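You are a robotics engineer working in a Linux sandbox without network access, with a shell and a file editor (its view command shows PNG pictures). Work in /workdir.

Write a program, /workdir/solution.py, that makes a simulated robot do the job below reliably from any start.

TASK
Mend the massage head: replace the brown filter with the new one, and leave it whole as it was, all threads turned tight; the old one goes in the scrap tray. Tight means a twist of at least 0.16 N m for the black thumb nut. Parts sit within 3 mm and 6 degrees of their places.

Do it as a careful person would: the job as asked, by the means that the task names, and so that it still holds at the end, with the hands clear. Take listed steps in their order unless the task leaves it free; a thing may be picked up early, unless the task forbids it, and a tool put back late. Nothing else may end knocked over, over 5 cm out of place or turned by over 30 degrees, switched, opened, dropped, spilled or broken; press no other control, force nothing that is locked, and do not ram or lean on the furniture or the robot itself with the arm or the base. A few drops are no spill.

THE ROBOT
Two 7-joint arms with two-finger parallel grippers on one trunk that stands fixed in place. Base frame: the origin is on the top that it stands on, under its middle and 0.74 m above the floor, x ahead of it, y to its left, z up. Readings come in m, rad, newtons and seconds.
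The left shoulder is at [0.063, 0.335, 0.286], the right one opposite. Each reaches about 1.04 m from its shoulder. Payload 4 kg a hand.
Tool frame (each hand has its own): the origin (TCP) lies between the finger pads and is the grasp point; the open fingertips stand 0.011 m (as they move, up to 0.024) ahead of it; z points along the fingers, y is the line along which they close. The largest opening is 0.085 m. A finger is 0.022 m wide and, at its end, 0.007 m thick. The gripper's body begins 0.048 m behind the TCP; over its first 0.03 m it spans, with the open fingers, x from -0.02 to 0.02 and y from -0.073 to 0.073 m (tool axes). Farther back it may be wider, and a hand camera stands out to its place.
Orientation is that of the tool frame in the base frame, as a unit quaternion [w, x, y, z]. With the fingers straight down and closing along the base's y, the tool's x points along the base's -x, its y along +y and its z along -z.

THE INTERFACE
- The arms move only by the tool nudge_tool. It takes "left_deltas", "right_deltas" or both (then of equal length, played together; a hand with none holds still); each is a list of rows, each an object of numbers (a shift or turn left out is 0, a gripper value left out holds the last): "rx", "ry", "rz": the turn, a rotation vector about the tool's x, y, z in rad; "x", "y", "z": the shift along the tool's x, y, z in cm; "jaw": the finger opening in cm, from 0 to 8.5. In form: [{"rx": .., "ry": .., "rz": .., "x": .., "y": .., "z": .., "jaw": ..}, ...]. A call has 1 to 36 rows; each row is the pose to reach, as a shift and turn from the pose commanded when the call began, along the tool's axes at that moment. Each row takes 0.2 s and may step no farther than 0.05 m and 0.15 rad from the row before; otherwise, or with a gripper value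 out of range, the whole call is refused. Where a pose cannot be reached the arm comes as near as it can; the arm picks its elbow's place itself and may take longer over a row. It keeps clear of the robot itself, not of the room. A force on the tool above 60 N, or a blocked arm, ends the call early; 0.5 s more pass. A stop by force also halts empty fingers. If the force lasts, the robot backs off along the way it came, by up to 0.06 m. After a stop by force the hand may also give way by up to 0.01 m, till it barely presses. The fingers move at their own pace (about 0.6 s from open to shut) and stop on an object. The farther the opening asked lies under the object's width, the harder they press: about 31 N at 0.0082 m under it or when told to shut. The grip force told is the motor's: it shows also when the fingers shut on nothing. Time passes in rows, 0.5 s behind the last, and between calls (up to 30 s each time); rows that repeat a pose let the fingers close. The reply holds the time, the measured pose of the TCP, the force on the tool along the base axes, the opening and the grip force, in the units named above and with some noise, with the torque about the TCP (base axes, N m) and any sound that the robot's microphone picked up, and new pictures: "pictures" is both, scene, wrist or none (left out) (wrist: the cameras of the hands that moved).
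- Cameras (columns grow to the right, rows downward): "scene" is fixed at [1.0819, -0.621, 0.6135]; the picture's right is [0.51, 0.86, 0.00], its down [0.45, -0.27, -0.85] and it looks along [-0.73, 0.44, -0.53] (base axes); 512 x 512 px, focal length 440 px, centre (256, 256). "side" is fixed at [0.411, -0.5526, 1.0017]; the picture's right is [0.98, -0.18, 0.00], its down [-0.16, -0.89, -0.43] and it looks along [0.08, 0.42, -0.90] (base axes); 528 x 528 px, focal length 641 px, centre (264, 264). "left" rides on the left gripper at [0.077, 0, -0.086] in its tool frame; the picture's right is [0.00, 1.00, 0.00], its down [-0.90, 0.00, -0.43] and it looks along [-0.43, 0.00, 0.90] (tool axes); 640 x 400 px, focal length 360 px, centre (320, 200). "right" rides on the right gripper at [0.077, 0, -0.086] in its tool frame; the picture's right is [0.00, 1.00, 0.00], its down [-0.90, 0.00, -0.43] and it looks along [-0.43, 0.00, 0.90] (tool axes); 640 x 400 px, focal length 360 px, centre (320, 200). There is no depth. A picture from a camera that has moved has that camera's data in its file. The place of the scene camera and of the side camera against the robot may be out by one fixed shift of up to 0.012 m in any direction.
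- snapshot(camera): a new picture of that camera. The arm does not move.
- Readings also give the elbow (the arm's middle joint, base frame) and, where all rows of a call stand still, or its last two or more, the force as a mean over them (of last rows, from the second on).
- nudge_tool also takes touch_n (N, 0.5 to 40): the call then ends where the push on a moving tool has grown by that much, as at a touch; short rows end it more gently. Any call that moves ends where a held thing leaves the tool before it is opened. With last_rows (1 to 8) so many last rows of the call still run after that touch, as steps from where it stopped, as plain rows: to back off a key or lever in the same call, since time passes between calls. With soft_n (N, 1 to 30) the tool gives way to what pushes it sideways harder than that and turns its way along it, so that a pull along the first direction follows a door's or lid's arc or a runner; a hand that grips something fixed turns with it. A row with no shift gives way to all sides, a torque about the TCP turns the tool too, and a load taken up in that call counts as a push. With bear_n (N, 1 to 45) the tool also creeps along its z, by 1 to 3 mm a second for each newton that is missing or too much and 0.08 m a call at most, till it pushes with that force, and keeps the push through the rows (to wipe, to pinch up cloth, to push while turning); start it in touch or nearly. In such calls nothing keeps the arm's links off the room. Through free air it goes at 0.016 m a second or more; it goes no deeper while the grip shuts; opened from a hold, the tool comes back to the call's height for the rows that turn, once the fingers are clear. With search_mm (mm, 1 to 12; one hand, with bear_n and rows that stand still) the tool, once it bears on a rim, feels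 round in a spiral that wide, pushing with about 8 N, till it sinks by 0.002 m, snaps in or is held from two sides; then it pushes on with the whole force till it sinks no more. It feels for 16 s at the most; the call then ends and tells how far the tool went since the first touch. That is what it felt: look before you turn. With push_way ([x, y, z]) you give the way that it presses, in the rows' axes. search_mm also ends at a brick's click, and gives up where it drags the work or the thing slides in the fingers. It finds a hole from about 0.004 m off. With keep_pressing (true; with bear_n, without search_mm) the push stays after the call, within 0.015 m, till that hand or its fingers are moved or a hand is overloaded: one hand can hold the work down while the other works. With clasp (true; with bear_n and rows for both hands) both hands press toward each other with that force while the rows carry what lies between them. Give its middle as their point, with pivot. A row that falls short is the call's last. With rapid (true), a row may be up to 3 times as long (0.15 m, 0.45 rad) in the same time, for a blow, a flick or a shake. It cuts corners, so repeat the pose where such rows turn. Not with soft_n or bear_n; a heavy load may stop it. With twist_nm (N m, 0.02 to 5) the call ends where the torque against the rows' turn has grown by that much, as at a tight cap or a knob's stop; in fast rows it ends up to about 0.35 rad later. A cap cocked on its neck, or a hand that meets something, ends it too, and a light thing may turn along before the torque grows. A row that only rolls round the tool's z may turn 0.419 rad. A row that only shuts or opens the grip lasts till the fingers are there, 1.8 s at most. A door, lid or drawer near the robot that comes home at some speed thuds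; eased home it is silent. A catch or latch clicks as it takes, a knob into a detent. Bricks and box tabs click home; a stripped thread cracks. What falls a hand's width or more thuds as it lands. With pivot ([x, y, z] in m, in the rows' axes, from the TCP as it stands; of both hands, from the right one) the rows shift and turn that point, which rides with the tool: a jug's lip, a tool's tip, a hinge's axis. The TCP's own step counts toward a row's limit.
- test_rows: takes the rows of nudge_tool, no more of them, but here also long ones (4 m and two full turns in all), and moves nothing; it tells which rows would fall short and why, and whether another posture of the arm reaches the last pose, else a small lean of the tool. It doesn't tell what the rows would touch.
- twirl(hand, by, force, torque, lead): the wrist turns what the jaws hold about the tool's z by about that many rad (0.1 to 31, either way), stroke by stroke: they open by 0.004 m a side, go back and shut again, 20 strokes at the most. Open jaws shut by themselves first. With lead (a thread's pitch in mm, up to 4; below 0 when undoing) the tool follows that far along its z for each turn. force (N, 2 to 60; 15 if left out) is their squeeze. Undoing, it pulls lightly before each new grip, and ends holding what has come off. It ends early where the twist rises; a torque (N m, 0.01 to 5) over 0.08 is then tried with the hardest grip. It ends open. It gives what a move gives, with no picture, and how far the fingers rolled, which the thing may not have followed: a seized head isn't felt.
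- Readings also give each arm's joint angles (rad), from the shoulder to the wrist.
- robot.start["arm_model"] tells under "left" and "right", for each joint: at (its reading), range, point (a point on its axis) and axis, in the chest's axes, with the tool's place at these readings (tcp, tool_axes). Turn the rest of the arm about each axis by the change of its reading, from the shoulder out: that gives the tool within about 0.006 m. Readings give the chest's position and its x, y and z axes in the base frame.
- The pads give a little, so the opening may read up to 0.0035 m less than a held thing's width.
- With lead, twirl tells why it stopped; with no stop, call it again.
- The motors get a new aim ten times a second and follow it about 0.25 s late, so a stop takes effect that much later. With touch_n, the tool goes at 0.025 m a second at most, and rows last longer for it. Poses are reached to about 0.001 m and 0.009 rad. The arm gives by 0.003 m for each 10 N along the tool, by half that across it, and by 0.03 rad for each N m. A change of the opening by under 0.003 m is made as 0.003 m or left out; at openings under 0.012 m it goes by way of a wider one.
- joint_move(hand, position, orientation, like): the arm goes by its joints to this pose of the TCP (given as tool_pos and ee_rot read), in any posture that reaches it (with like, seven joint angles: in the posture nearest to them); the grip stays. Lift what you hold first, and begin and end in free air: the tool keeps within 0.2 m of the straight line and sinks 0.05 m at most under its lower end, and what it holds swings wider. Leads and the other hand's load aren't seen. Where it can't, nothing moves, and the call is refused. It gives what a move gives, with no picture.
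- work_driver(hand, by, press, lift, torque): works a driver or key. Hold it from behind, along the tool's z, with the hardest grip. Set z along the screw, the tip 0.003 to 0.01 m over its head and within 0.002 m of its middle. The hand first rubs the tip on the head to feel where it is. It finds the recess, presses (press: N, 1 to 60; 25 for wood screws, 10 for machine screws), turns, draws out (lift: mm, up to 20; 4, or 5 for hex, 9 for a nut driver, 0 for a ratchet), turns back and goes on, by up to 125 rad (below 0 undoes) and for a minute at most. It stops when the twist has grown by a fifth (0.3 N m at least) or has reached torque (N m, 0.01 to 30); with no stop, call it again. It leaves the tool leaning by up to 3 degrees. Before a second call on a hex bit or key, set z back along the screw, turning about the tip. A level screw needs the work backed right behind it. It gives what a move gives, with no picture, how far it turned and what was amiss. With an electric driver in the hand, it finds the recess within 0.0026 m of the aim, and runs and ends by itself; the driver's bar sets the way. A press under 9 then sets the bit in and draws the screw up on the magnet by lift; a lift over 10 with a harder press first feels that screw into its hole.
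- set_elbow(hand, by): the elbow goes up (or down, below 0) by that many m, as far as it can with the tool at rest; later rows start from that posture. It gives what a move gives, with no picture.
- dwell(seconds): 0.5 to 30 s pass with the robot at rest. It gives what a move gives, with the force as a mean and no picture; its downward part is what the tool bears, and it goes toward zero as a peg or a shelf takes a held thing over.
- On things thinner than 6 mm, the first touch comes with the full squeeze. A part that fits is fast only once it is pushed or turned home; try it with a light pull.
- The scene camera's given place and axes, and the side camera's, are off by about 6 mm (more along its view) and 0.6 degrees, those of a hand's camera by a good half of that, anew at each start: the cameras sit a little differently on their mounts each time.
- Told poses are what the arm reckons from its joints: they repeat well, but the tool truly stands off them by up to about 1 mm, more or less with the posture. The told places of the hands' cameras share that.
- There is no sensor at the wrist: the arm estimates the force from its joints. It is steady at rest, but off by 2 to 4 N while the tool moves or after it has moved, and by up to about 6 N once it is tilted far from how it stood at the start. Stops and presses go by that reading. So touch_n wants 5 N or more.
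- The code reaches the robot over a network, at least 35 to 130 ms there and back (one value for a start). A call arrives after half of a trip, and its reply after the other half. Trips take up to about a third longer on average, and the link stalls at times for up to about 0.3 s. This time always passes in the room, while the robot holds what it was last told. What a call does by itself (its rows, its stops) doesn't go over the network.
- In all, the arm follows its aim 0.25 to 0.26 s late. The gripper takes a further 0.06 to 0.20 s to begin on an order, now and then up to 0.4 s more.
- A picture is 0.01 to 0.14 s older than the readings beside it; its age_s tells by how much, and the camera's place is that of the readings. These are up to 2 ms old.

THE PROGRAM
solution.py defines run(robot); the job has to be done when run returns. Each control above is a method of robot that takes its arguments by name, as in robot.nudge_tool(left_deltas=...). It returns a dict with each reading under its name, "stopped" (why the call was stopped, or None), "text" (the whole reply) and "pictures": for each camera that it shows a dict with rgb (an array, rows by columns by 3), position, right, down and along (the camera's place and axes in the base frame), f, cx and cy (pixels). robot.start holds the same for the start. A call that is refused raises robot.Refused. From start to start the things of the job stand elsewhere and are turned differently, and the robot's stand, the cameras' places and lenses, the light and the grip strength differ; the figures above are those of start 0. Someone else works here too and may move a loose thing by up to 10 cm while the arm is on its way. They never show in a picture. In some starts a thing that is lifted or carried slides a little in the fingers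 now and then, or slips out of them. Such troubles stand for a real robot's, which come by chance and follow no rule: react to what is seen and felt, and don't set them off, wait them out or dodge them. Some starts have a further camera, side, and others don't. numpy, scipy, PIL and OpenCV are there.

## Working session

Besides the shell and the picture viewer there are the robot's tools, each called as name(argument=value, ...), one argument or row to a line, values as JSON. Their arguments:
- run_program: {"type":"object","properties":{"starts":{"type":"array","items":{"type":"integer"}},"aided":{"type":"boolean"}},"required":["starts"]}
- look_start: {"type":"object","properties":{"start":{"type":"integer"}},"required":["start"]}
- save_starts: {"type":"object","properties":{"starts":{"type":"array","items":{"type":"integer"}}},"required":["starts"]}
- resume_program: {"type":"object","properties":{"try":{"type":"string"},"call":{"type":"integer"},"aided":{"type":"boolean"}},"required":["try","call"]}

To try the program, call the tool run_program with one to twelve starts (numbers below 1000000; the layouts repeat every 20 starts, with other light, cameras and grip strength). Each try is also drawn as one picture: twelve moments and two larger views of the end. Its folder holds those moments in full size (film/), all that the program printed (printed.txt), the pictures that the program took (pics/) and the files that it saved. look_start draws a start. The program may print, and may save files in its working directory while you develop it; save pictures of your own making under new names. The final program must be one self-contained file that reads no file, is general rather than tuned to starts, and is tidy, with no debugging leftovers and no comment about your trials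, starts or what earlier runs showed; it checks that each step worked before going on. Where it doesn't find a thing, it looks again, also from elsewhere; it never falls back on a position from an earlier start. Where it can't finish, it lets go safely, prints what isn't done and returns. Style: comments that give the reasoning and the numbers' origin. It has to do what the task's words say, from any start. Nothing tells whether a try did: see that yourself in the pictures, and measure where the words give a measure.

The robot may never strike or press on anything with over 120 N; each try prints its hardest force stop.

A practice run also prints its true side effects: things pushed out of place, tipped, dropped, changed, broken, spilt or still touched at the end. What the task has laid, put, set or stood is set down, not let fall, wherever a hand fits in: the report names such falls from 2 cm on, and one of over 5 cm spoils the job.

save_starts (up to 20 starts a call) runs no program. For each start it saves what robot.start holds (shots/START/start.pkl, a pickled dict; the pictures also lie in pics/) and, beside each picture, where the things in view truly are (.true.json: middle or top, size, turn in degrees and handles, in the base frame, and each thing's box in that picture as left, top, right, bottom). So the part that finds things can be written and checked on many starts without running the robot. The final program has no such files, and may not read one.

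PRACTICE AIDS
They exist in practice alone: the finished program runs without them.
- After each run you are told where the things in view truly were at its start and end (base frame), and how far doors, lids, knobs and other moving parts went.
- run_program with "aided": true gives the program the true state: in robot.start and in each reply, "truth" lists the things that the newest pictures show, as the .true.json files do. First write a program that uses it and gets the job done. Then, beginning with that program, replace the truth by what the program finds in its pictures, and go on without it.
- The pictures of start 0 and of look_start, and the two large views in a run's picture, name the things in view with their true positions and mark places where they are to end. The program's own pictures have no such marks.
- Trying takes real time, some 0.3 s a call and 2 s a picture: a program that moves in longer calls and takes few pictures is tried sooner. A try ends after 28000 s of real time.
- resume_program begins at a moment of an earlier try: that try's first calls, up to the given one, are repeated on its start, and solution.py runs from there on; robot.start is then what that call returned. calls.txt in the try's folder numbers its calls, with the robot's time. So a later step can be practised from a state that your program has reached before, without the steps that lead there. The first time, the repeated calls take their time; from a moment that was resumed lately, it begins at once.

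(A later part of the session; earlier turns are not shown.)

```bash
cd /workdir && cat src/40_parts.py
```

```text
# ---------------------------------------------------------------------------------------------
# The things on the bench: how they look, where they sit and how they are gripped.

KNOB = 26 * MM              # a thumb nut across its flats
PAD = 11 * MM               # half a finger's width
LEANS = np.radians([0, 10, -10, 20, -20, 30, -30, 45, -45])


@dataclass(eq=False)
class Part:
    name: str
    shape: Shape
    pattern: list               # its colours from above, see `lookalikes`
    face: float                 # the height of that pattern over its origin
    paints: tuple = ()          # its colours from any side, see `hunt`
    turns: tuple = (1, 1, 1)    # its axes about which a turn can be seen
    holds: tuple = ()           # (pose of the fingertips on it, its width there), best first
    seat: np.ndarray = None     # its place in the housing
    entry: float = 0.           # how far above that place it starts to be guided
    ride: float = 0.            # the height of its origin over what it lies on
    pose: np.ndarray = None
    spot: np.ndarray = None     # the place kept free for laying it aside
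    seated: bool = False
    sure: bool = False          # whether `pose` is good to a few mm, or only where to search

    @property
    def body(self):
        return self.shape, self.pose

    @property
    def twins(self):
        """The turns about its upright axis that leave it as it is."""
        return [pose(yaw=yaw) for yaw in np.arange(0, 2 * PI, PI if self.turns[2] else PI / 6)]

    def spans(self, shift, yaw, rise=0., tilt=0.):
        return np.r_[shift, shift, rise, np.multiply(self.turns, (tilt, tilt, yaw))]

    def squared(self, T):
        """T turned about the axis of a round part, so that jaws along its x or y close level."""
        x, y, z = T[2, :3]
        return T @ turn(0, np.arctan2(x, z) * (1 - self.turns[1]),
                        np.arctan2(y, x) * (1 - self.turns[2]))

    def grips(self, T):
        """Yields (drawback, tool pose on the part, width) for the part at T."""
        ground = carried(T, self.shape.creases[:, 0])[:, 2].min()
        for (place, width), flip in product(self.holds, (pose(), pose(yaw=PI))):
            plumb = np.arctan2(*(T @ place @ flip)[2, [0, 2]])
            for lean in sorted({0, *wrap(LEANS - plumb).round(6)}, key=abs):
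                # A leaning finger ends in its lower corner, which has to stay off the ground.
                corner = PAD * (abs(np.sin(lean)) + abs(np.cos(lean)))
                pads = T @ place @ flip @ pose(z=corner) @ DOWN @ turn(y=lean)
                lowest = ground + 3 * MM + PAD * (abs(pads[2, 0]) + abs(pads[2, 2]))
                grip = inv(T) @ at_height(pads, max(pads[2, 3], lowest)) @ pose(z=PAD - TIP)
                yield 12 * tilt_of(grip) + 250 * abs(width - self.holds[0][1]), grip, width


def hold(height, width, y=0., yaw=0.):
    return pose(0, y * MM, height * MM, yaw), width * MM


def make_nut(x):
    # The fingertips stay 6 mm over the frame, so the pads cover the whole knob. A nut that has
    # fallen into a gap on its side is taken by its ends.
    flats = [hold(6, KNOB / MM, yaw=k * PI / 6) for k in range(6)]
    ends = pose(0, 3 * MM, 10 * MM) @ turn(x=PI / 2), 20 * MM
    return Part('thumb nut', NUT, [(PLAIN, 24, 24)], 14 * MM, (BLACK,), turns=(1, 1, 0),
                holds=(*flats, ends), seat=pose(x * MM, 0, 57 * MM), entry=7 * MM, seated=True)


def make_frame():
    return Part('frame', FRAME, [(PLAIN, 164, 90), (GROUND, 116, 70)], 5 * MM, (PLAIN,),
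                holds=(hold(6, 8, y=41), hold(6, 8, y=-41)),
                seat=pose(z=52 * MM), entry=18 * MM, seated=True)


def make_roller(x):
    # The fingertips pass the widest line by 8 mm and stay 6 mm over what the roller lies on.
    return Part('roller', ROLLER, [(GREEN, 28, 68)], 0, (GREEN,), turns=(1, 0, 1),
                holds=(hold(-8, 28, yaw=PI / 2),), ride=14 * MM,
                seat=pose(x * MM, 0, 46.5 * MM), entry=10 * MM, seated=True)


def make_filter(name, colour, seated):
    # By its tab, 3 mm over the pleats: across it, or end to end where the arm needs that.
    # By its sides only if it has landed upside down.
    return Part(name, FILTER, [(colour, 72, 44), (BLUE, 11, 26)], 12 * MM, (colour, BLUE),
                holds=(hold(11, 12, yaw=PI / 2), hold(11, 28), hold(-4, 44)),
                seat=pose(z=8 * MM), entry=7 * MM, seated=seated)
```

```bash
cd /workdir && cat src/50_arm.py
```

```text
# ---------------------------------------------------------------------------------------------
# One arm.

class Setback(Exception):
    """A step went wrong in a way that may be mended by doing it again."""


class Stuck(Exception):
    """The job cannot go on."""


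class Arm:
    def __init__(self, robot, hand):
        self.robot, self.hand, self.reply = robot, hand, robot.start
        models, chest = robot.start['arm_model'], np.array(robot.start['chest position'])
        model = models[hand]
        self.zero, self.axes = np.array(model['at']), np.array(model['axis'])
        self.points = model['point'] + chest
        self.home = pose(*(model['tcp'] + chest))
        self.home[:3, :3] = np.transpose(model['tool_axes'])
        self.shoulder = pose(*self.points[0, :2], self.points[1, 2])
        # The robot's upright parts on the table: the feet of both arms, and the pole between.
        self.posts = np.array([m['point'][0] + chest for m in models.values()] + [chest])[:, :2]
        self.aim = self.tool            # rows count from the pose last commanded, so keep it
        self.cramped = False            # whether it has fallen short in its present posture

    def read(self, name):
        return np.array(self.reply[f'{self.hand}_{name}'])

    @property
    def tool(self):
        T = pose(*self.read('tool_pos'))
        T[:3, :3] = Rotation.from_quat(np.roll(self.read('ee_rot'), -1)).as_matrix()
        return T

    def bearing(self, T):
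        return np.arctan2(*(T - self.shoulder)[1::-1, 3])

    def wrist(self, T):
        """How far the last joint is from the middle of its range, with the tool at T."""
        return wrap(yaw_of(T) - self.bearing(T))

    def reaches(self, T, margin=0.):
        """Whether T is in reach and clear of the robot's own posts.

        By the arm's model the upper arm is 0.42 m long, forearm and hand 0.31 m each. The elbow's
        range keeps the wrist 0.245 m from the shoulder; the wrist bends 2.04 rad and turns 3.05.
        """
        # Wrist, TCP, camera and both knuckles, each with the room it needs from a post's axis.
        hand = carried(T, np.array([(0, 0, -0.31), (0, 0, 0), (0.06, 0, -0.09),
                                    (0, 0.04, -0.05), (0, -0.04, -0.05)]))
        room = norm(hand[:, :2] - self.posts[:, None], axis=2) - [0.14, 0.09, 0.11, 0.11, 0.11]
        line = hand[0] - self.shoulder[:3, 3]
        span = norm(line)
        if not 0.255 + margin < span < 0.725 - margin:
            return False
        # With the elbow up, the forearm dips below that line by the law of cosines.
        dip = np.arccos((span ** 2 + 0.31 ** 2 - 0.42 ** 2) / (2 * 0.31 * span))
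        forearm = pose(yaw=np.arctan2(*line[1::-1])) @ turn(y=dip - np.arcsin(line[2] / span))
        return (forearm[:3, 0] @ T[:3, 2] > np.cos(1.85) and T[2, 2] < 0
                and abs(self.wrist(T)) < 2.7 and room.min() > margin)

    def posture(self, T):
        """Joint angles near T with the elbow straight up, which leaves the wrist the most room."""
        sense = self.axes[0, 2]
        angles = np.array([sense * self.bearing(T), 0.5, 0, 1.6, 0, 1.0, sense * self.wrist(T)])
        for _ in range(30):
            link, columns = np.eye(4), []
            for point, axis, angle in zip(self.points, self.axes, angles - self.zero):
                columns.append((carried(link, point), link[:3, :3] @ axis))
                link = link @ pose(*point) @ turn(*axis * angle) @ pose(*-point)
            now = link @ self.home
            J = np.array([[*np.cross(a, now[:3, 3] - p), *0.3 * a] for p, a in columns]).T
            J[:, 2] = 0
            miss = np.r_[T[:3, 3] - now[:3, 3], 0.3 * rotvec_of(T @ inv(now))]
            step = J.T @ np.linalg.solve(J @ J.T + 1e-4 * np.eye(6), miss)
            angles += step / max(1, np.abs(step).max() / 0.4)
        return angles

    def rise(self, bearing, wrist):
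        """Draws in above all that stands on the table, then swings round to that bearing."""
        def perch(bearing, wrist):
            return at_height(self.shoulder, 0.42) @ pose(yaw=bearing) @ pose(0.4, yaw=wrist) @ DOWN

        self.play(self.path([perch(self.bearing(self.aim), self.wrist(self.aim))], 0.04))
        T = perch(bearing, wrist)
        try:
            self.reply = self.robot.joint_move(
                hand=self.hand, position=T[:3, 3].tolist(), like=self.posture(T).tolist(),
                orientation=np.roll(Rotation.from_matrix(T[:3, :3]).as_quat(), 1).tolist())
            self.aim = self.tool if self.reply['stopped'] else T
        except self.robot.Refused:      # then in the posture that the arm has
            for between in np.linspace(self.bearing(self.aim), bearing, 5):
                self.play(self.path([perch(between, self.wrist(self.aim))], 0.04))
        self.cramped = False

    def play(self, poses, openings=None, **options):
        """One call through the poses, with openings by row; returns why it stopped, if it did."""
        rows = []
        for i, T in enumerate(poses):
            step = inv(self.aim) @ T
            values = np.r_[100 * step[:3, 3], rotvec_of(step)].tolist()
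            rows.append(dict(zip(('x', 'y', 'z', 'rx', 'ry', 'rz'), values)))
            if openings and i in openings:
                rows[i]['jaw'] = 100 * float(openings[i])
        self.reply = self.robot.nudge_tool(**{f'{self.hand}_deltas': rows}, **options)
        miss = inv(poses[-1]) @ self.tool
        stopped = self.reply['stopped']
        if 'bear_n' in options and not stopped:
            # The press leaves the commanded pose deeper than the tool, by some 0.4 mm a newton.
            self.aim = at_height(poses[-1], self.tool[2, 3] - 0.4 * MM * options['bear_n'])
        elif stopped or norm(miss[:3, 3]) > 5 * MM or norm(rotvec_of(miss)) > 0.05:
            self.cramped |= not stopped
            self.aim, stopped = self.tool, stopped or 'the arm fell short'
        else:
            self.aim = poses[-1]
        return stopped

    def path(self, goals, step):
        """Rows along straight lines; the wrist turns through its middle, never past its ends."""
        poses = [self.aim]
        for goal in goals:
            start = poses[-1]
            spin = self.wrist(goal) + self.bearing(goal) - self.wrist(start) - self.bearing(start)
            lean = rotvec_of(inv(start) @ pose(yaw=-spin) @ goal)
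            shift = goal[:3, 3] - start[:3, 3]
            count = int(max(norm(shift) / step, (abs(spin) + norm(lean)) / 0.14)) + 1
            for share in np.arange(1, count + 1) / count:
                poses.append(pose(yaw=share * spin) @ start @ turn(*share * lean))
                poses[-1][:3, 3] = start[:3, 3] + share * shift
        return poses[1:]

    def move(self, *goals, opening=None, step=0.04):
        """Moves through free air; meeting anything there is a setback."""
        poses = self.path(goals, step)
        for first in range(0, len(poses), 36):
            stopped = self.play(poses[first:first + 36], opening and {0: opening})
            if stopped:
                raise Setback(stopped)

    def jaws(self, opening):
        self.play([self.aim], {0: opening})

    def rolled(self, goal, step, rise=0.):
        """Rows to a goal that differs by a turn about the fingers, over which the tool rises."""
        angle = self.wrist(self.aim) - self.wrist(goal)
        count = int(abs(angle) / step) + 1
        # The first row takes up any other offset, as only a plain roll may turn this fast.
        return [raised(goal, -left * rise) @ pose(yaw=-left * angle)
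                for left in np.linspace(1, 0, count + 1)]
```

```bash
cd /workdir && cat src/60_bench.py
```

```text
# ---------------------------------------------------------------------------------------------
# What is where, kept up to date with the working hand's camera.

BOARD_TOP = 8 * MM
TRAVEL = 0.135              # TCP height at which a held part passes 1 cm over the whole head
CLOSE = 0.19                # the camera's height over a thing for a close look: 0.6 mm a pixel
SURE, CERTAIN = 0.55, 0.78  # shares of matching edges: the least for a true pose, the most for a false
CAMERA = pose(0.077, 0, -0.086)     # in the tool frame, from the robot's description
REST = {'left': 0.2, 'right': -1.0}     # bearings at which an idle arm is out of the other's way


class Bench:
    def __init__(self, robot):
        self.robot = robot
        self.arm = None
        self.mount = np.eye(4)
        # The part in the hand, the tool's pose on it, and its width between the pads.
        self.held = self.grip = self.width = None
        self.slid = False               # whether that part may have shifted in the fingers
        self.overview = []
        self.board = Part('board', BOARD, [(BLUE, 520, 220)], BOARD_TOP)
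        self.housing = Part('massage head', HOUSING, [(PLAIN, 164, 90)], 45 * MM)
        self.tray = Part('scrap tray', TRAY, [(PLAIN, 106, 82)], 20 * MM)
        self.nuts = [make_nut(x) for x in (-70, 70)]
        self.frame = make_frame()
        self.rollers = [make_roller(x) for x in (-24, 24)]
        self.old = make_filter('brown filter', BROWN, True)
        self.new = make_filter('new filter', PLAIN, False)
        self.parts = [self.board, self.housing, self.tray, *self.nuts, self.frame, *self.rollers,
                      self.old, self.new]
        for part in self.parts:
            part.pose, part.sure = part.seat if part.seated else np.eye(4), part.seated

    def group(self, part):
        """The part and what moves with it."""
        return [part] + [p for p in self.parts if p.seated and part is self.housing]

    def bodies(self, part, T):
        return moved(T @ inv(part.pose), [p.body for p in self.group(part)])

    def others(self, part):
        return [p.body for p in self.parts if p not in self.group(part)
                and p.sure and (self.housing.sure or not p.seated)]

    def note(self, part, T):
        for member, (_, place) in zip(self.group(part), self.bodies(part, T)):
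            member.pose = place
        part.sure = True

    def resting(self, part, T):
        """T made level and brought down onto the board or the table."""
        over_board = (np.abs((inv(self.board.pose) @ T)[:2, 3]) < BOARD.high[:2]).all()
        return pose(*T[:2, 3], BOARD_TOP * over_board + part.ride, yaw_of(T))

    def possible(self, part, T):
        """Whether the part can be at T: not where its like is, in another thing or in the table."""
        bulk = carried(T, part.shape.bulk)
        return (bulk[:, 2] > -2 * MM).all() and all(
            shape.holds(carried(inv(place), bulk)).sum() <= 0.03 * len(bulk)
            and (shape is not part.shape or apart(T, place) > 0.015)
            for shape, place in self.others(part) if shape is not BOARD)

    # Looking.

    def picture(self):
        arm = self.arm
        view = View(self.robot.snapshot(camera=arm.hand)['pictures'][arm.hand], self.mount)
        view.mask_fingers(arm.tool, arm.read('grip_width'))
        if self.held:
            self.held.pose = arm.tool @ inv(self.grip)
        return view

    def fly(self, T, opening=None):
        """Goes up, across and down to T; with a part so slowly that it would land upright."""
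        arm = self.arm
        arm.move(at_height(arm.aim, max(arm.aim[2, 3], TRAVEL)), at_height(T, max(T[2, 3], TRAVEL)),
                 T, opening=opening, step=0.02 if self.held else 0.04)

    def viewpoint(self, target, height, heading):
        """The tool pose from which the camera, aslant by 25 degrees, has the target mid-picture."""
        T = pose(*target[:3, 3], heading) @ pose(0.42 * height, 0, height) @ DOWN @ inv(CAMERA)
        return at_height(T, max(T[2, 3], TRAVEL))

    def look_at(self, target, height, earlier=()):
        """A picture from as near that viewpoint as the arm gets, and away from earlier views."""
        arm, options = self.arm, []
        for wrist in np.linspace(-2.4, 2.4, 13):
            ideal = self.viewpoint(target, height, arm.bearing(target) + wrist)
            for x, y in product(np.linspace(-0.24, 0.24, 13), repeat=2):
                T = ideal @ pose(x, y)
                effort = abs(arm.wrist(T) - arm.wrist(arm.aim)) + 0.5 * abs(arm.wrist(T))
                repeats = sum(apart(T @ CAMERA, view.camera) < 0.1 for view in earlier)
                options.append((np.hypot(x, y) + 0.015 * effort + repeats, T))
        options.sort(key=lambda option: option[0])
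        T = next((T for _, T in options if arm.reaches(T, 0.015)), None)
        if T is None:
            raise Setback('there is no view of that place within reach')
        self.fly(T, None if self.held else 0.085)
        return self.picture()

    def fit(self, view, part, T, spans, fine_spans=0, about=None):
        """The part's best pose within the spans of T, and the share of edges that confirm it."""
        about = level(T) if about is None else about
        others = self.others(part)
        rough = sweep(view, self.bodies(part, T), others, about, spans)
        fine, share, _ = refine([view], self.bodies(part, rough @ T), others, rough @ about,
                                np.add(spans, fine_spans))
        return fine @ rough @ T, share

    def confirm(self, view, part, shift=8 * MM, yaw=0.06):
        """Corrects the pose of a part that should be about where it was."""
        T, share = self.fit(view, part, part.pose, part.spans(shift, yaw))
        # Edges still match after a slide along them, so a fair match must have no better rival.
        for spans in ((0.05, MM), (MM, 0.05)) if SURE < share < CERTAIN else ():
            rival, more = self.fit(view, part, T, (*spans, 0, 0, 0, 0), part.spans(MM, 0.03))
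            if more > share + 0.05 and apart(rival, T) > 4 * MM and self.possible(part, rival):
                share = 0
        part.sure = share > SURE
        if not part.sure:
            raise Setback(f'the {part.name} is not where it was expected')
        self.note(part, T)

    def detect(self, views, part, middle, reach):
        """The pose, if any, at which wide views show the part lying flat: by colour, then edges."""
        top = pose(*middle[:2, 3], BOARD_TOP + part.ride + part.face)
        found, best = [], 0.8 * SURE    # a hint is enough, as a close look follows
        for view in views:
            for T in lookalikes([view], part.pattern, top, reach):
                if best < CERTAIN and self.in_sight(view, part, self.resting(part, T)):
                    T, share = self.fit(view, part, self.resting(part, T), part.spans(0.016, 0.15),
                                        part.spans(0, 0, 5 * MM))
                    flat = self.resting(part, T)
                    if (share > best and abs(flat[2, 3] - T[2, 3]) < 0.015
                            and self.in_sight(view, part, flat) and self.possible(part, flat)):
                        found, best = [flat], share
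        return found

    def in_sight(self, view, part, T):
        """Whether enough of the part would show to judge by; a free one shows 40 to 80 %."""
        points, _ = view.edges([(part.shape, T)], self.others(part))
        return len(points) > 0.3 * len(part.shape.creases)

    def recognise(self, views, part, middle, reach):
        """The best (share of edges, pose) in close views for a part that may lie in any way."""
        others, best = self.others(part), (0, middle)
        guesses = [self.fit(view, part, middle, part.spans(0.012, 0.1))[0] for view in views]
        if part.paints:
            taken = [carried(T, shape.middle) for shape, T in others if shape is part.shape]
            guesses += hunt(views, part.shape, part.paints, middle, reach, taken)
        for T in guesses:
            motion, share, _ = refine(views, self.bodies(part, T), others, T,
                                      part.spans(4 * MM, 0.1, 4 * MM, 0.1))
            T = part.squared(motion @ T)
            if (share > best[0] and self.possible(part, T)
                    and sum(self.in_sight(view, part, T) for view in views) > 1
                    and (not part.paints or self.painted(views, part, T))):
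                best = share, T
        return best

    def painted(self, views, part, T):
        """Whether the thing at T has the part's main colour; only that tells the filters apart."""
        bulk = part.shape.bulk[part.shape.solids[0].holds(part.shape.bulk)]
        shares = np.max([sample(view.colours, view.project(carried(T, bulk))).mean(0)
                         for view in views], 0)
        # Grey walls may hide more than half of it, but nothing brown stands in the way.
        return shares[part.paints[0]] > 0.3 and (part is self.old or shares[BROWN] < 0.15)

    def examine(self, part, middle, reach):
        """Looks for the part round `middle` from two sides, or from more while in doubt."""
        views, share = [self.look_at(middle, CLOSE)], 0
        while share < CERTAIN and len(views) < 3 + (share > SURE):
            views.append(self.look_at(middle, CLOSE, views))
            share, T = self.recognise(views, part, middle, reach)
            middle = T if share > SURE else middle
        flat = self.resting(part, T)
        if share > SURE and np.abs(carried(T - flat, part.shape.creases[:, 0])).max() < 3 * MM:
            self.note(part, flat)
        elif share > (SURE + CERTAIN) / 2:  # among so many free poses a false one matches better
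            self.note(part, T)
        return part.sure

    def leads(self, part):
        """Yields (pose, reach) of places worth a close look, as more and wider views show them."""
        last, views = self.resting(part, part.pose), []
        for height, reach in ((0.3, 0.16), (0.3, 0.25), (0.4, 0.4), (0.4, 0.5)):
            views.append(self.look_at(last, height, views))
            yield from product(self.detect(views[-1:], part, last, reach), [0.02])
            if len(views) == 1:         # it may have tumbled, or fallen onto or into something
                yield raised(last, 0.03), 0.1
        yield from product(self.detect(self.scan(), part, self.board.pose, 0.45), [0.02])
        for T in lookalikes(views + self.overview, part.pattern, raised(last, part.face), 0.5):
            if self.possible(part, self.resting(part, T)):
                yield self.resting(part, T), 0.04
        if part.holds:
            yield from ((raised(base.pose, 0.02), 0.08) for base in (self.housing, self.tray))

    def find(self, part):
        """Makes sure of a part's pose."""
        if not (part.sure or any(self.examine(part, *lead) for lead in self.leads(part))):
            raise Stuck(f'the {part.name} cannot be found')

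    # Getting to know the bench.

    def scan(self):
        """Three overlapping pictures along the board."""
        self.overview = [self.look_at(self.board.pose @ pose(x), 0.35) for x in (0, 0.18, -0.18)]
        return self.overview

    def choose_arm(self):
        """Finds the board, gives the work to the arm that suits it and parks the other."""
        arms = [Arm(self.robot, hand) for hand in REST]
        cameras = self.robot.start['pictures']
        views = [View(picture) for picture in cameras.values()]
        for bearings in (None, (0.2, -1.0), (-0.6, -0.4), (0.4, 0.4)):
            if bearings:                # not in sight yet: clear the view and look round
                for arm, bearing in zip(arms, bearings):
                    arm.rise(bearing, 0.)
                views = [View(self.robot.snapshot(camera=name)['pictures'][name])
                         for name in cameras]
            found = lookalikes(views, self.board.pattern, pose(0.4, 0, BOARD_TOP), 0.75)
            if found:
                break
        else:
            raise Stuck('the board cannot be found')
        self.board.pose = at_height(found[0], 0)
        # An upright hand works from 0.25 to 0.7 m from its shoulder; the middle suits it best.
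        self.arm, idle = sorted(arms, key=lambda arm: abs(apart(arm.shoulder, found[0]) - 0.45))
        idle.rise(REST[idle.hand], np.clip(idle.wrist(idle.aim), -2.4, 2.4))
        self.arm.rise(self.arm.bearing(found[0]), 0.)

    def survey(self):
        """Finds the things on the board."""
        board, head = self.board, self.housing
        found = self.detect(self.scan(), head, board.pose, 0.3)
        while not found:
            if len(self.overview) > 5:
                raise Stuck('the massage head cannot be found')
            self.overview.append(self.look_at(board.pose, 0.4, self.overview))
            found = self.detect(self.overview[-1:], head, board.pose, 0.4)
        self.note(head, *found)
        self.calibrate()
        for view in self.overview:
            view.camera = view.told @ self.mount
        found = lookalikes(self.overview, board.pattern, raised(board.pose, BOARD_TOP), 0.45)
        T, spans = at_height([*found, board.pose][0], 0), board.spans(0.02, 0.06)
        for view in self.overview:
            T = self.fit(view, board, T, spans)[0]
        self.note(board, refine(self.overview, [(BOARD, T)], [], T, spans)[0] @ T)
        for part in (self.tray, self.new):
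            part.pose, part.sure = board.pose, False
            for T in self.detect(self.overview, part, board.pose, 0.4):
                self.note(part, T)
            self.find(part)
        self.new.sure = False           # it may lie aslant over the board's edge

    def calibrate(self):
        """Learns how the hand camera truly sits, from four views of the head all round it."""
        head, views, places = self.housing, [], []
        for wrist, aside in ((-PI / 2, 0), (0, 0.05), (0, -0.05), (PI / 2, 0)):
            heading = self.arm.bearing(head.pose) + wrist
            self.fly(self.viewpoint(self.frame.pose, 0.17, heading) @ pose(y=aside))
            views.append(self.picture())
            places.append(self.fit(views[-1], head, head.pose, head.spans(0.014, 0.02, 5 * MM))[0])
        # A camera shifted by d on its mount shows the head shifted by -d along the camera's axes.
        A = np.vstack([np.c_[np.eye(3, 2), -view.camera[:3, :3]] for view in views])
        b = np.concatenate([raised(T, -BOARD_TOP)[:3, 3] for T in places])
        x, y, *shift = np.linalg.lstsq(A, b, rcond=None)[0]
        for view in views:
            view.camera = view.camera @ pose(*shift)
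        T = pose(x, y, BOARD_TOP, yaw_of(places[0]))
        motion, share, rest = refine(views, self.bodies(head, T), [], T, head.spans(5 * MM, 0.05),
                                     [3 * MM] * 3 + [0.006] * 3)
        if share < SURE:
            raise Setback('the views of the massage head disagree')
        self.mount = self.mount @ pose(*shift) @ rest
        self.note(head, motion @ T)
```

```bash
cd /workdir && sed -n 1,270p src/70_job.py
```

```text
# ---------------------------------------------------------------------------------------------
# The job.

GAP = 12 * MM               # by which the jaws open wider than a part; more would meet the walls
STEEP = 0.9                 # rad: leaning farther, the hand would set its camera on the table
PITCH = 1 * MM              # of the M6 studs
THREAD = 6 * MM             # how far a nut travels on its stud
STROKE = 5 * PI / 3         # ten of the nut's twelve flats, and inside the last joint's range
PRESS = 9                   # N on a nut; without it the loose housing turns along
SNUG = 0.1                  # N m: twice what a freely running nut reads at most
TIGHT = 1.5 * 0.16          # N m: what the task asks for, and the error of a reading on top
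CLASH = 100                 # the cost of a clash, above that of any lean or detour
TRAY_FLOOR = pose(z=4 * MM)
# Where a seat is tried, as distance and direction: a honeycomb about as fine as the parts' play.
PROBES = [(0, 0), *((distance * MM, first + k * PI / 3)
                    for distance, first in ((1.3, 0), (2.25, PI / 6)) for k in (0, 3, 1, 4, 2, 5))]


def hover(tool):
    """The pose at travel height from which the tool goes along its fingers to `tool`."""
    return tool @ pose(z=max(TRAVEL - tool[2, 3], 0.03) / tool[2, 2])


def cheapest(options):
    return min(options, key=lambda option: option[0])


class Job(Bench):

    # Choosing grips and places.

    def trouble(self, part, T, grip, width, margin=0.):
        """What speaks against that grip on the part at T: a lean, a clash, or the arm's reach."""
        tool = T @ grip
        if tilt_of(tool) > STEEP or not all(self.arm.reaches(there, margin)
                                            for there in (tool, hover(tool))):
            return np.inf
        # A finger from its tip up, in mm: half its width, its thickness, how far on from the TCP.
        slabs = [(11, 7, 23), (8, 13, 13), (20, 19, -15), (15, 32, -19), (20, 48, -48)]
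        fingers = MM * np.array([(a * x, side * (b * y + (width + GAP) / 2 / MM), z)
                                 for (x, y, z), side in product(slabs, (-1, 1))
                                 for a, b in product((-1, -0.3, 0.3, 1), (0, 0.3, 0.7, 1))])
        camera = CAMERA[:3, 3] + list(product((-0.02, 0.02), repeat=3))
        points = carried(tool, np.r_[fingers, camera])
        rays = points[:, None] - RAY[:, None] * tool[:3, 2]
        clash = any(shape.hides(carried(inv(place), rays)).any()
                    for shape, place in [(part.shape, T), *self.others(part)])
        return 10 * tilt_of(tool) + CLASH * clash

    def best_turn(self, part, goal, grip, width, start):
        """Of the poses that equal `goal`, the best to bring the part to from the tool pose `start`."""
        wrist = self.arm.wrist
        return cheapest((self.trouble(part, goal @ twin, grip, width) + 2 * bool(i and part.turns[2])
                         + 0.3 * abs(wrist(goal @ twin @ grip) - wrist(start)), twin)
                        for i, twin in enumerate(part.twins))

    def way_in(self, part, grip, width):
        """(trouble, tool pose) of a grip; where it is cramped, off centre or less deep."""
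        options = []
        for z, y in product((0, -5), (0, 4, -4)):
            shifted = grip @ pose(0, y * MM, z * MM)
            cost = self.trouble(part, part.pose, shifted, width) + abs(y) + abs(z)
            options.append((cost, part.pose @ shifted))
            if not CLASH <= cost < np.inf:
                break
        return cheapest(options)

    def best_grip(self, part, goal):
        best = (np.inf,)
        for drawback, grip, width in part.grips(part.pose):
            if drawback < best[0]:
                cost, tool = self.way_in(part, grip, width)
                cost += drawback + 0.3 * abs(self.arm.wrist(tool))
                if cost < best[0]:      # a grip that fails at the goal can be changed on the way
                    cost += min(CLASH / 2, self.best_turn(part, goal, grip, width, tool)[0])
                best = cheapest([best, (cost, grip, width)])
        if best[0] == np.inf:
            raise Stuck(f'the {part.name} lies where the hand cannot grip it')
        return best[1:]

    def places(self, part):
        """Yields the bare places for the part, best first: near the head, and on the board."""
        cell, board = 4 * MM, self.board.pose
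        points, colours = plan(self.overview, raised(board, BOARD_TOP), 0.45, cell)

        def outside(T, half):
            local = carried(inv(level(T)), points)
            return (np.abs(local[..., :2]) - half[:2]).max(-1)

        def filled(mask, half):
            return cv2.blur(np.float32(mask), tuple(2 * np.ceil(half[::-1] / cell).astype(int) + 1))

        edge = outside(board, BOARD.high)
        bare = colours[..., GROUND] > 0.5
        free = outside(self.housing.pose, np.array([0.011, 0.071])) > 0.012     # its spout
        for other in self.parts:
            gap = 0.02 if other.holds else 0.012    # a finger must fit in beside a loose part
            if not other.seated and other not in (part, self.board):
                free &= outside(other.pose, other.shape.high) > gap
            if other.spot is not None:
                free &= outside(other.spot, other.shape.high) > gap
        way, options = norm(points - (self.housing.pose @ part.seat)[:3, 3], axis=2), []
        for quarter in (0, 1):
            half = np.roll(part.shape.high[:2], quarter)
            # A long part may jut out over the board's edge a little. From the table's edge, which
            # shows as the end of the wood's colour, it keeps 5 cm away, or 2 cm at a pinch.
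            on_board = filled(edge < 0, 0.6 * half + 0.01) > 0.999
            brink = 1 - filled(bare | (edge < 0.01), half + 0.05)
            on_table = (filled(edge > 0, half + 0.018) > 0.999) & (brink < 0.12)
            usable = (on_board | on_table) & (filled(free, half) > 0.999) & (
                filled(bare, half + 0.01) > 0.93)
            costs = way + (0.08 + 3 * brink) * on_table + 0.08 * quarter
            yaw = yaw_of(part.pose) + wrap(yaw_of(board) + quarter * PI / 2 - yaw_of(part.pose), PI)
            options += [(cost, *point, yaw) for cost, point in zip(costs[usable], points[usable])]
        for _, *place in sorted(options):
            yield self.resting(part, pose(*place))

    def room(self, part, T):
        """The share of its grips in which an upright hand could set the part down at T."""
        return self.possible(part, T) and np.mean(
            [self.trouble(part, T, grip, width, 0.01) < 1
             for cost, grip, width in part.grips(T) if cost < 1])

    def reserve(self, part):
        """Keeps a place free for the part; failing that, asks for less and looks from elsewhere."""
        for wanted in (0.4, 0, 0, 0):
            for T in self.places(part):
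                if self.room(part, T) > wanted:
                    part.spot = T
                    return
            self.overview.append(self.look_at(self.housing.pose, 0.4, self.overview))
        raise Stuck(f'there is no free place for the {part.name}')

    # Picking up and setting down.

    def approach(self, tool):
        """Goes over `tool` and, away from the head, quickly down to 3 cm short of it."""
        near_head = apart(tool, self.housing.pose) < 0.12 + 0.08 * (self.held is self.frame)
        self.fly(hover(tool))
        if not near_head:
            self.arm.move(tool @ pose(z=-0.03))

    def dropped(self):
        """Whether the jaws have shut farther than their pads' give of 3.5 mm explains."""
        return self.held and self.arm.read('grip_width') < self.width - 4 * MM

    def feel(self, goal):
        """Creeps toward the goal until it touches something."""
        self.arm.play(self.arm.path([goal], 4 * MM)[:36], touch_n=6)
        if self.dropped():
            raise Setback(f'the {self.held.name} slipped out')

    def settle(self, goal, enough):
        """Feels its way to the goal. A stop above `enough` may be noise, so it must repeat."""
        for _ in range(4):
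            before = self.arm.tool[2, 3]
            self.feel(goal)
            if self.arm.tool[2, 3] < enough or before - self.arm.tool[2, 3] < 1.5 * MM:
                break
        return self.arm.tool[2, 3] < enough

    def close_on(self, part, tool, width):
        self.approach(tool)
        if self.settle(tool, tool[2, 3] + 2.5 * MM):
            self.arm.jaws(0)
            if abs(self.arm.read('grip_width') - width) < 3.5 * MM:
                return
        (self.housing if part.seated else part).sure = False
        self.let_go(width)
        raise Setback(f'the fingers missed the {part.name}')

    def let_go(self, width):
        self.arm.jaws(max(width, self.arm.read('grip_width') - GAP) + GAP)
        if self.held:
            self.note(self.held, self.arm.tool @ inv(self.grip))
        self.held = None
        self.arm.move(self.arm.aim @ pose(z=-0.01), hover(self.arm.aim), step=0.02)

    def lift(self, part, grip, width):
        """Raises the gripped part, slowly for the 2 cm in which it may still be guided."""
        arm, start, force = self.arm, self.arm.aim, self.arm.read('force')[2]
        # The pads have centred the part between them; along them it stays where it was.
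        x, _, z = (inv(part.pose @ grip) @ arm.tool @ pose(z=TIP))[:3, 3]
        arm.move(raised(start, 6 * MM), step=3 * MM)
        # A part that drags the head along pulls with 8 N; a free one reads 3 N at most.
        if force - arm.read('force')[2] > 5.5:
            arm.move(start, step=3 * MM)
            raise Setback(f'the {part.name} does not come free')
        self.held, self.grip, self.width = part, grip @ pose(x, 0, z - TIP), width
        part.seated = self.slid = False
        arm.move(raised(start, 0.02), step=5 * MM)
        # A part that lay aslant hangs lower until the hand has turned it level.
        sag = 2 * np.abs(part.pose[2, :2]) @ part.shape.high[:2]
        arm.move(at_height(start, hover(start)[2, 3] + sag), step=0.02)

    def take(self, part, goal):
        """Picks the part up so that it can be brought to the goal."""
        if self.held is part:
            return
        anchor = self.housing if part.seated else part
        self.find(anchor)
        grip, width = self.best_grip(part, goal)
        self.fly(hover(part.pose @ grip), width + GAP)
        self.confirm(self.picture(), anchor)
        self.close_on(part, self.way_in(part, grip, width)[1], width)
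        self.lift(part, grip, width)

    def carry(self, goal):
        """Brings the held part over the goal and sees there how it sits in the fingers.

        Returns that view and the part's turn against the goal.
        """
        part, arm = self.held, self.arm
        cost, twin = self.best_turn(part, goal, self.grip, self.width, arm.aim)
        if cost == np.inf or cost > CLASH and tilt_of(self.grip) > 0.1:
            self.turn_over(part)
            raise Setback(f'the {part.name} needs another grip')
        self.fly(hover(goal @ twin @ self.grip))
        if self.dropped():
            raise Setback(f'the {part.name} slipped out')
        view, pads = self.picture(), arm.tool @ pose(z=TIP - 6 * MM)
        play = (0, 0.5 * MM, 0, 0, 0, 0.005 * part.turns[2])    # what the pads themselves allow
        T, share = self.fit(view, part, part.pose, (MM, 0, 0, 0, 0, 0), play, pads)
        self.slid |= norm((T - part.pose)[:3, 3]) > 2 * MM or share <= SURE
        # It can slide and swing between the pads; so free a fit gains 0.1 even if it has not.
        other, more = self.fit(view, part, part.pose, (0.03, 0, 0.01, 0, 0.3, 0), play, pads)
        ends = part.shape.low, part.shape.high
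        if more > max(SURE, share + 0.15) and norm(carried(other - T, ends)) > 3 * MM:
            T, share, self.slid = other, more, True
        if share > SURE:
            part.pose, self.grip = T, inv(T) @ arm.tool
        return view, twin

    def lower(self, goal):
        """Sets the held part down at the goal; tells whether it got all the way."""
        tool = goal @ self.grip
        self.approach(tool)
        return self.settle(raised(tool, -8 * MM), tool[2, 3] + 5 * MM)

    def insert(self, goal):
        """Like `lower`, for a seat that leaves the part only about 1 mm of play.

        A part that lands on the rim is lifted and tried a little aside, since rubbing it about
        would drag the loose housing along.
        """
        arm, entry = self.arm, self.held.entry
        self.approach(goal @ self.grip)
        for distance, angle in PROBES:
            tool = goal @ self.grip @ pose(distance * np.cos(angle), distance * np.sin(angle))
            self.feel(raised(tool, entry + 3 * MM))
            # Friction in the joints leaves the tool up to 1 mm off: correct for what is read.
            wanted, now = (at_height(level(T @ inv(self.grip)), 0) for T in (tool, arm.tool))
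            if self.settle(wanted @ inv(now) @ raised(tool, -8 * MM), tool[2, 3] + 2.5 * MM):
                return True
            if abs(arm.tool[2, 3] - tool[2, 3] - entry) > 3 * MM:   # not the rim that stops it
                break
        return False

    def park(self, part):
        """Lays the part aside."""
        self.find(self.housing if part.seated else part)
        if part.spot is None or not self.room(part, part.spot):
            self.reserve(part)
        self.take(part, part.spot)
        _, twin = self.carry(part.spot)
        if not self.lower(part.spot @ twin) and not self.slid:
            self.reserve(part)
            raise Setback(f'something lies where the {part.name} was to go')
        self.let_go(self.width)
        self.note(part, self.resting(part, part.pose))
```

```bash
cd /workdir && sed -n 271,530p src/70_job.py
```

```text
        self.confirm(self.picture(), part)

    def turn_over(self, part):
        """Sets the held part down as nearly upright as the hand can turn it, where that has room."""
        arm, best = self.arm, (np.inf,)
        lean = np.clip(np.arctan2(self.grip[2, 0], -self.grip[2, 2]), -0.95 * STEEP, 0.95 * STEEP)
        for spot in islice(self.places(part), 0, None, 25):
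            for twin in part.twins:
                T = (pose(yaw=yaw_of(spot @ twin) + yaw_of(self.grip)) @ DOWN @ turn(y=lean)
                     @ inv(self.grip))
                points = carried(T, part.shape.creases[:, 0])
                T[:3, 3] += spot[:3, 3] - [*points.mean(0)[:2], points[:, 2].min() + part.ride]
                swing = abs(arm.wrist(T @ self.grip) - arm.wrist(arm.aim))
                # For the next grip the hand will need as much room on the opposite side.
                opposite = spot @ pose(yaw=PI) @ inv(spot) @ T
                now, then = (self.trouble(part, at, self.grip, self.width, 0.02)
                             for at in (T, opposite))
                best = cheapest([best, (now + min(then, CLASH / 2) + swing, T)])
            if best[0] < CLASH / 2:
                break
        if best[0] == np.inf:
            raise Stuck(f'there is no room to turn the {part.name} over')
        self.lower(best[1])
        self.let_go(self.width)
        part.sure = False

    def scrap(self, part):
        """Lays the part in the middle of the tray."""
        tray = self.tray
        self.find(tray)
        self.take(part, tray.pose @ TRAY_FLOOR)
        view, twin = self.carry(tray.pose @ TRAY_FLOOR)
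        self.confirm(view, tray)
        if not self.lower(tray.pose @ TRAY_FLOOR @ twin) and not self.slid:
            tray.sure = False
            raise Setback(f'the {part.name} does not reach the floor of the tray')
        self.let_go(self.width)
        self.note(part, at_height(level(part.pose), (tray.pose @ TRAY_FLOOR)[2, 3]))
        self.check_place(part, tray, TRAY_FLOOR, 0.02)

    def seat(self, part):
        """Puts the part in its place in the housing; a nut sinks to where its thread begins."""
        seat = raised(part.seat, THREAD * (part in self.nuts))
        for last in (False, False, True):
            self.find(self.housing)
            self.take(part, self.housing.pose @ seat)
            upright = tilt_of(self.grip) < 0.1 and self.width == part.holds[0][1]
            if last or upright and not self.slid:
                view, twin = self.carry(self.housing.pose @ seat)
                if last or not self.slid:
                    break
            self.park(part)             # to grip it afresh, upright and in its middle
        self.confirm(view, self.housing)
        if not self.insert(self.housing.pose @ seat @ twin):
            self.slid = True
            raise Setback(f'the {part.name} does not go in')
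        self.let_go(self.width)
        self.note(part, self.housing.pose @ seat @ twin)
        self.check_place(part, self.housing, seat, 3 * MM)
        part.seated = True

    def check_place(self, part, base, place, tolerance):
        """Sees that the part lies at its place on the base."""
        view = self.picture()
        self.confirm(view, base)
        self.confirm(view, part, 4 * MM)
        if apart(part.pose, base.pose @ place) > tolerance:
            part.sure = False
            raise Setback(f'the {part.name} lies askew')

    # The nuts.

    def on_nut(self, nut, wrist):
        """The tool's pose on a seated nut with the last joint at that angle."""
        return (pose(*nut.pose[:3, 3], self.arm.bearing(nut.pose) + wrist) @ nut.holds[0][0]
                @ DOWN @ pose(z=-TIP))

    def grip_nut(self, nut, wrist):
        self.find(self.housing)
        self.fly(hover(self.on_nut(nut, wrist)), KNOB + GAP)
        view = self.picture()
        self.confirm(view, self.housing)
        nut.seated = nut.sure = self.fit(view, nut, nut.pose, nut.spans(4 * MM, 0))[1] > SURE
        if not nut.seated:
            raise Setback('the thumb nut is not on its stud')
        self.close_on(nut, self.on_nut(nut, wrist), KNOB)

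    def regrip_nut(self, nut, wrist, opening):
        """Opens, turns back to that angle of the wrist and shuts again."""
        arm, goal = self.arm, self.on_nut(nut, wrist)
        poses = [arm.aim, *arm.rolled(goal, 0.25), goal]
        stopped = arm.play(poses, {0: KNOB + GAP, len(poses) - 1: opening})
        if stopped or abs(arm.read('grip_width') - KNOB) > 3.5 * MM:
            raise Setback(stopped or 'the fingers lost the thumb nut')

    def lift_of(self, nut):
        return nut.pose[2, 3] - (self.housing.pose @ nut.seat)[2, 3]

    def spin(self, nut, sense):
        """One quick stroke on a loose nut, up (1) or down (-1) along its thread."""
        # A light grip lets the pads slide, so that the stroke doesn't drag the housing about.
        self.regrip_nut(nut, -sense * STROKE / 2, KNOB - 4.5 * MM)
        rise = sense * PITCH * STROKE / (2 * PI)
        nut.pose = raised(nut.pose, rise)
        stopped = self.arm.play(self.arm.rolled(self.on_nut(nut, sense * STROKE / 2), 0.25, rise))
        if stopped:
            raise Setback(stopped)

    def wrench(self, angle, step, **options):
        """Turns the gripped nut slowly, clockwise above 0, and presses the housing down by it."""
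        return self.arm.play(self.arm.rolled(self.arm.aim @ pose(yaw=angle), step),
                             bear_n=PRESS, **options)

    def twist_let_go(self):
        """Opens the jaws and returns the clockwise twist that they held, in N m.

        The arm's torque reading is off after any move but steady at rest, so its change counts.
        """
        arm, held = self.arm, self.arm.read('moment')[2]
        arm.jaws(KNOB + GAP)
        twist = held - arm.read('moment')[2]
        # Only in free air does it show how deep the press has left the commanded pose.
        arm.move(raised(arm.aim, 7 * MM))
        arm.aim = at_height(arm.aim, arm.tool[2, 3])
        return twist

    def unscrew(self, nut):
        """Turns the nut off its stud and lays it aside."""
        if nut.seated:
            self.grip_nut(nut, -STROKE / 2)
            # Its clamping ends within half of this slow turn; under a press it could jump.
            stopped = self.arm.play(self.arm.rolled(self.arm.aim @ pose(yaw=-0.6), 0.08))
            if stopped or self.twist_let_go() < -SNUG:
                raise Setback('the thumb nut has not come loose')
            self.spin(nut, 1)
            while self.lift_of(nut) < THREAD - PITCH / 2:
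                self.spin(nut, 1)
            nut.pose = raised(self.housing.pose @ nut.seat, THREAD)
            self.regrip_nut(nut, -STROKE / 2, 0)
            self.arm.play(self.arm.rolled(self.on_nut(nut, 0), 0.25))
            self.lift(nut, inv(nut.pose) @ self.on_nut(nut, 0), KNOB)
        self.park(nut)

    def screw_on(self, nut):
        """Sets the nut on its stud, runs it down and turns it until it holds the twist wanted."""
        if not nut.seated:
            self.seat(nut)
        self.grip_nut(nut, STROKE / 2)
        while self.lift_of(nut) > 1.7 * PITCH:      # no quick stroke may reach the frame
            self.spin(nut, -1)
        nut.pose, wrist, twists = self.housing.pose @ nut.seat, -PI, [0]
        while min(twists[-2:]) < TIGHT:             # twice in a row, so that it is no fluke
            if len(twists) > 24:
                raise Setback('the thumb nut does not get tight')
            wrist = wrist if wrist > (-1 if twists[-1] < SNUG else -2.4) else 1.7
            self.regrip_nut(nut, wrist, 0)
            # A stop by twist comes late and lets the arm relax, so it only finds the seat.
            # From there each 0.1 rad adds about 0.05 N m.
            if twists[-1] >= SNUG or self.wrench(wrist + 1.7, 0.1, twist_nm=TIGHT):
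                self.wrench(0.1, 0.04)
            wrist = self.arm.wrist(self.arm.tool)
            # Fingers that have slid down onto the frame feel its friction as well.
            rubbing = self.arm.tool[2, 3] < self.on_nut(nut, 0)[2, 3] - 4 * MM
            twists.append(min(self.twist_let_go(), SNUG if rubbing else np.inf))
        self.let_go(KNOB)
        # Seen aslant, a nut that stood 3 mm too high would seem 2 mm off its stud.
        self.check_place(nut, self.housing, nut.seat, 2 * MM)

    # The whole of it.

    def prepare(self):
        self.survey()
        for part in (self.frame, *self.rollers, *self.nuts):    # the largest has the first choice
            self.reserve(part)

    def inspect(self):
        """A last look at the old filter in the tray and at all that shows of the head."""
        if not self.old.sure:
            self.scrap(self.old)
        self.find(self.tray)
        self.look_at(self.tray.pose, CLOSE)
        self.check_place(self.old, self.tray, TRAY_FLOOR, 0.02)
        self.find(self.housing)
        self.look_at(self.frame.pose, CLOSE)
        for part in (self.frame, *self.rollers, *self.nuts):
            self.check_place(part, self.housing, part.seat, 3 * MM)

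    def steps(self):
        """Rows of: what the step does in words, its method and that method's arguments."""
        nuts, rollers = list(enumerate(self.nuts, 1)), list(enumerate(self.rollers, 1))
        return [('find the things', self.prepare),
                *((f'unscrew nut {k}', self.unscrew, nut) for k, nut in nuts),
                ('take off the frame', self.park, self.frame),
                *((f'take out roller {k}', self.park, roller) for k, roller in rollers),
                ('lay the brown filter in the tray', self.scrap, self.old),
                ('put in the new filter', self.seat, self.new),
                *((f'put back roller {k}', self.seat, roller) for k, roller in rollers),
                ('put back the frame', self.seat, self.frame),
                *((f'screw nut {k} on tight', self.screw_on, nut) for k, nut in nuts),
                ('check the result', self.inspect)]

    def recover(self):
        """Gets the hand clear after a setback, and notes a part that it has lost."""
        arm = self.arm
        if self.dropped():
            self.held.pose, self.held.sure, self.held = arm.tool @ inv(self.grip), False, None
        if not self.held and arm.read('grasp_force') > 5:
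            arm.jaws(arm.read('grip_width') + GAP)
        if arm.aim[2, 3] < TRAVEL - 5 * MM:
            arm.play(arm.path([at_height(arm.aim, TRAVEL)], 0.01))
        if arm.cramped:
            arm.rise(arm.bearing(self.board.pose), 0.)

    def attempt(self, step, *arguments):
        for _ in range(8):
            try:
                return step(*arguments)
            except (Setback, self.robot.Refused) as setback:
                reason = str(setback).rstrip('.')
                print(f'Setback: {reason}.')
                self.recover()
        raise Stuck(reason)

    def withdraw(self):
        """Sets down what the hand still holds, at its spot or else right below, and lifts it clear."""
        arm, errors = self.arm, (Stuck, Setback, self.robot.Refused)
        with suppress(*errors):
            if self.held:
                self.park(self.held)
        with suppress(*errors):
            self.recover()
            if self.held:
                arm.move(at_height(arm.aim, TRAVEL))
                self.settle(at_height(arm.aim, TIP), TIP + 2 * MM)
                self.let_go(self.width)
            arm.move(at_height(arm.aim, 0.3))


def run(robot):
    job = Job(robot)
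    steps = job.steps()
    try:
        job.choose_arm()
        while steps:
            job.attempt(*steps[0][1:])
            steps.pop(0)
        print('Done: the new filter is in, both nuts are tight and the old filter is in the tray.')
    except (Stuck, robot.Refused) as reason:
        print(f'Stopped: {reason}. Not done: {", ".join(step[0] for step in steps)}.')
    finally:
        if job.arm:
            job.withdraw()
```

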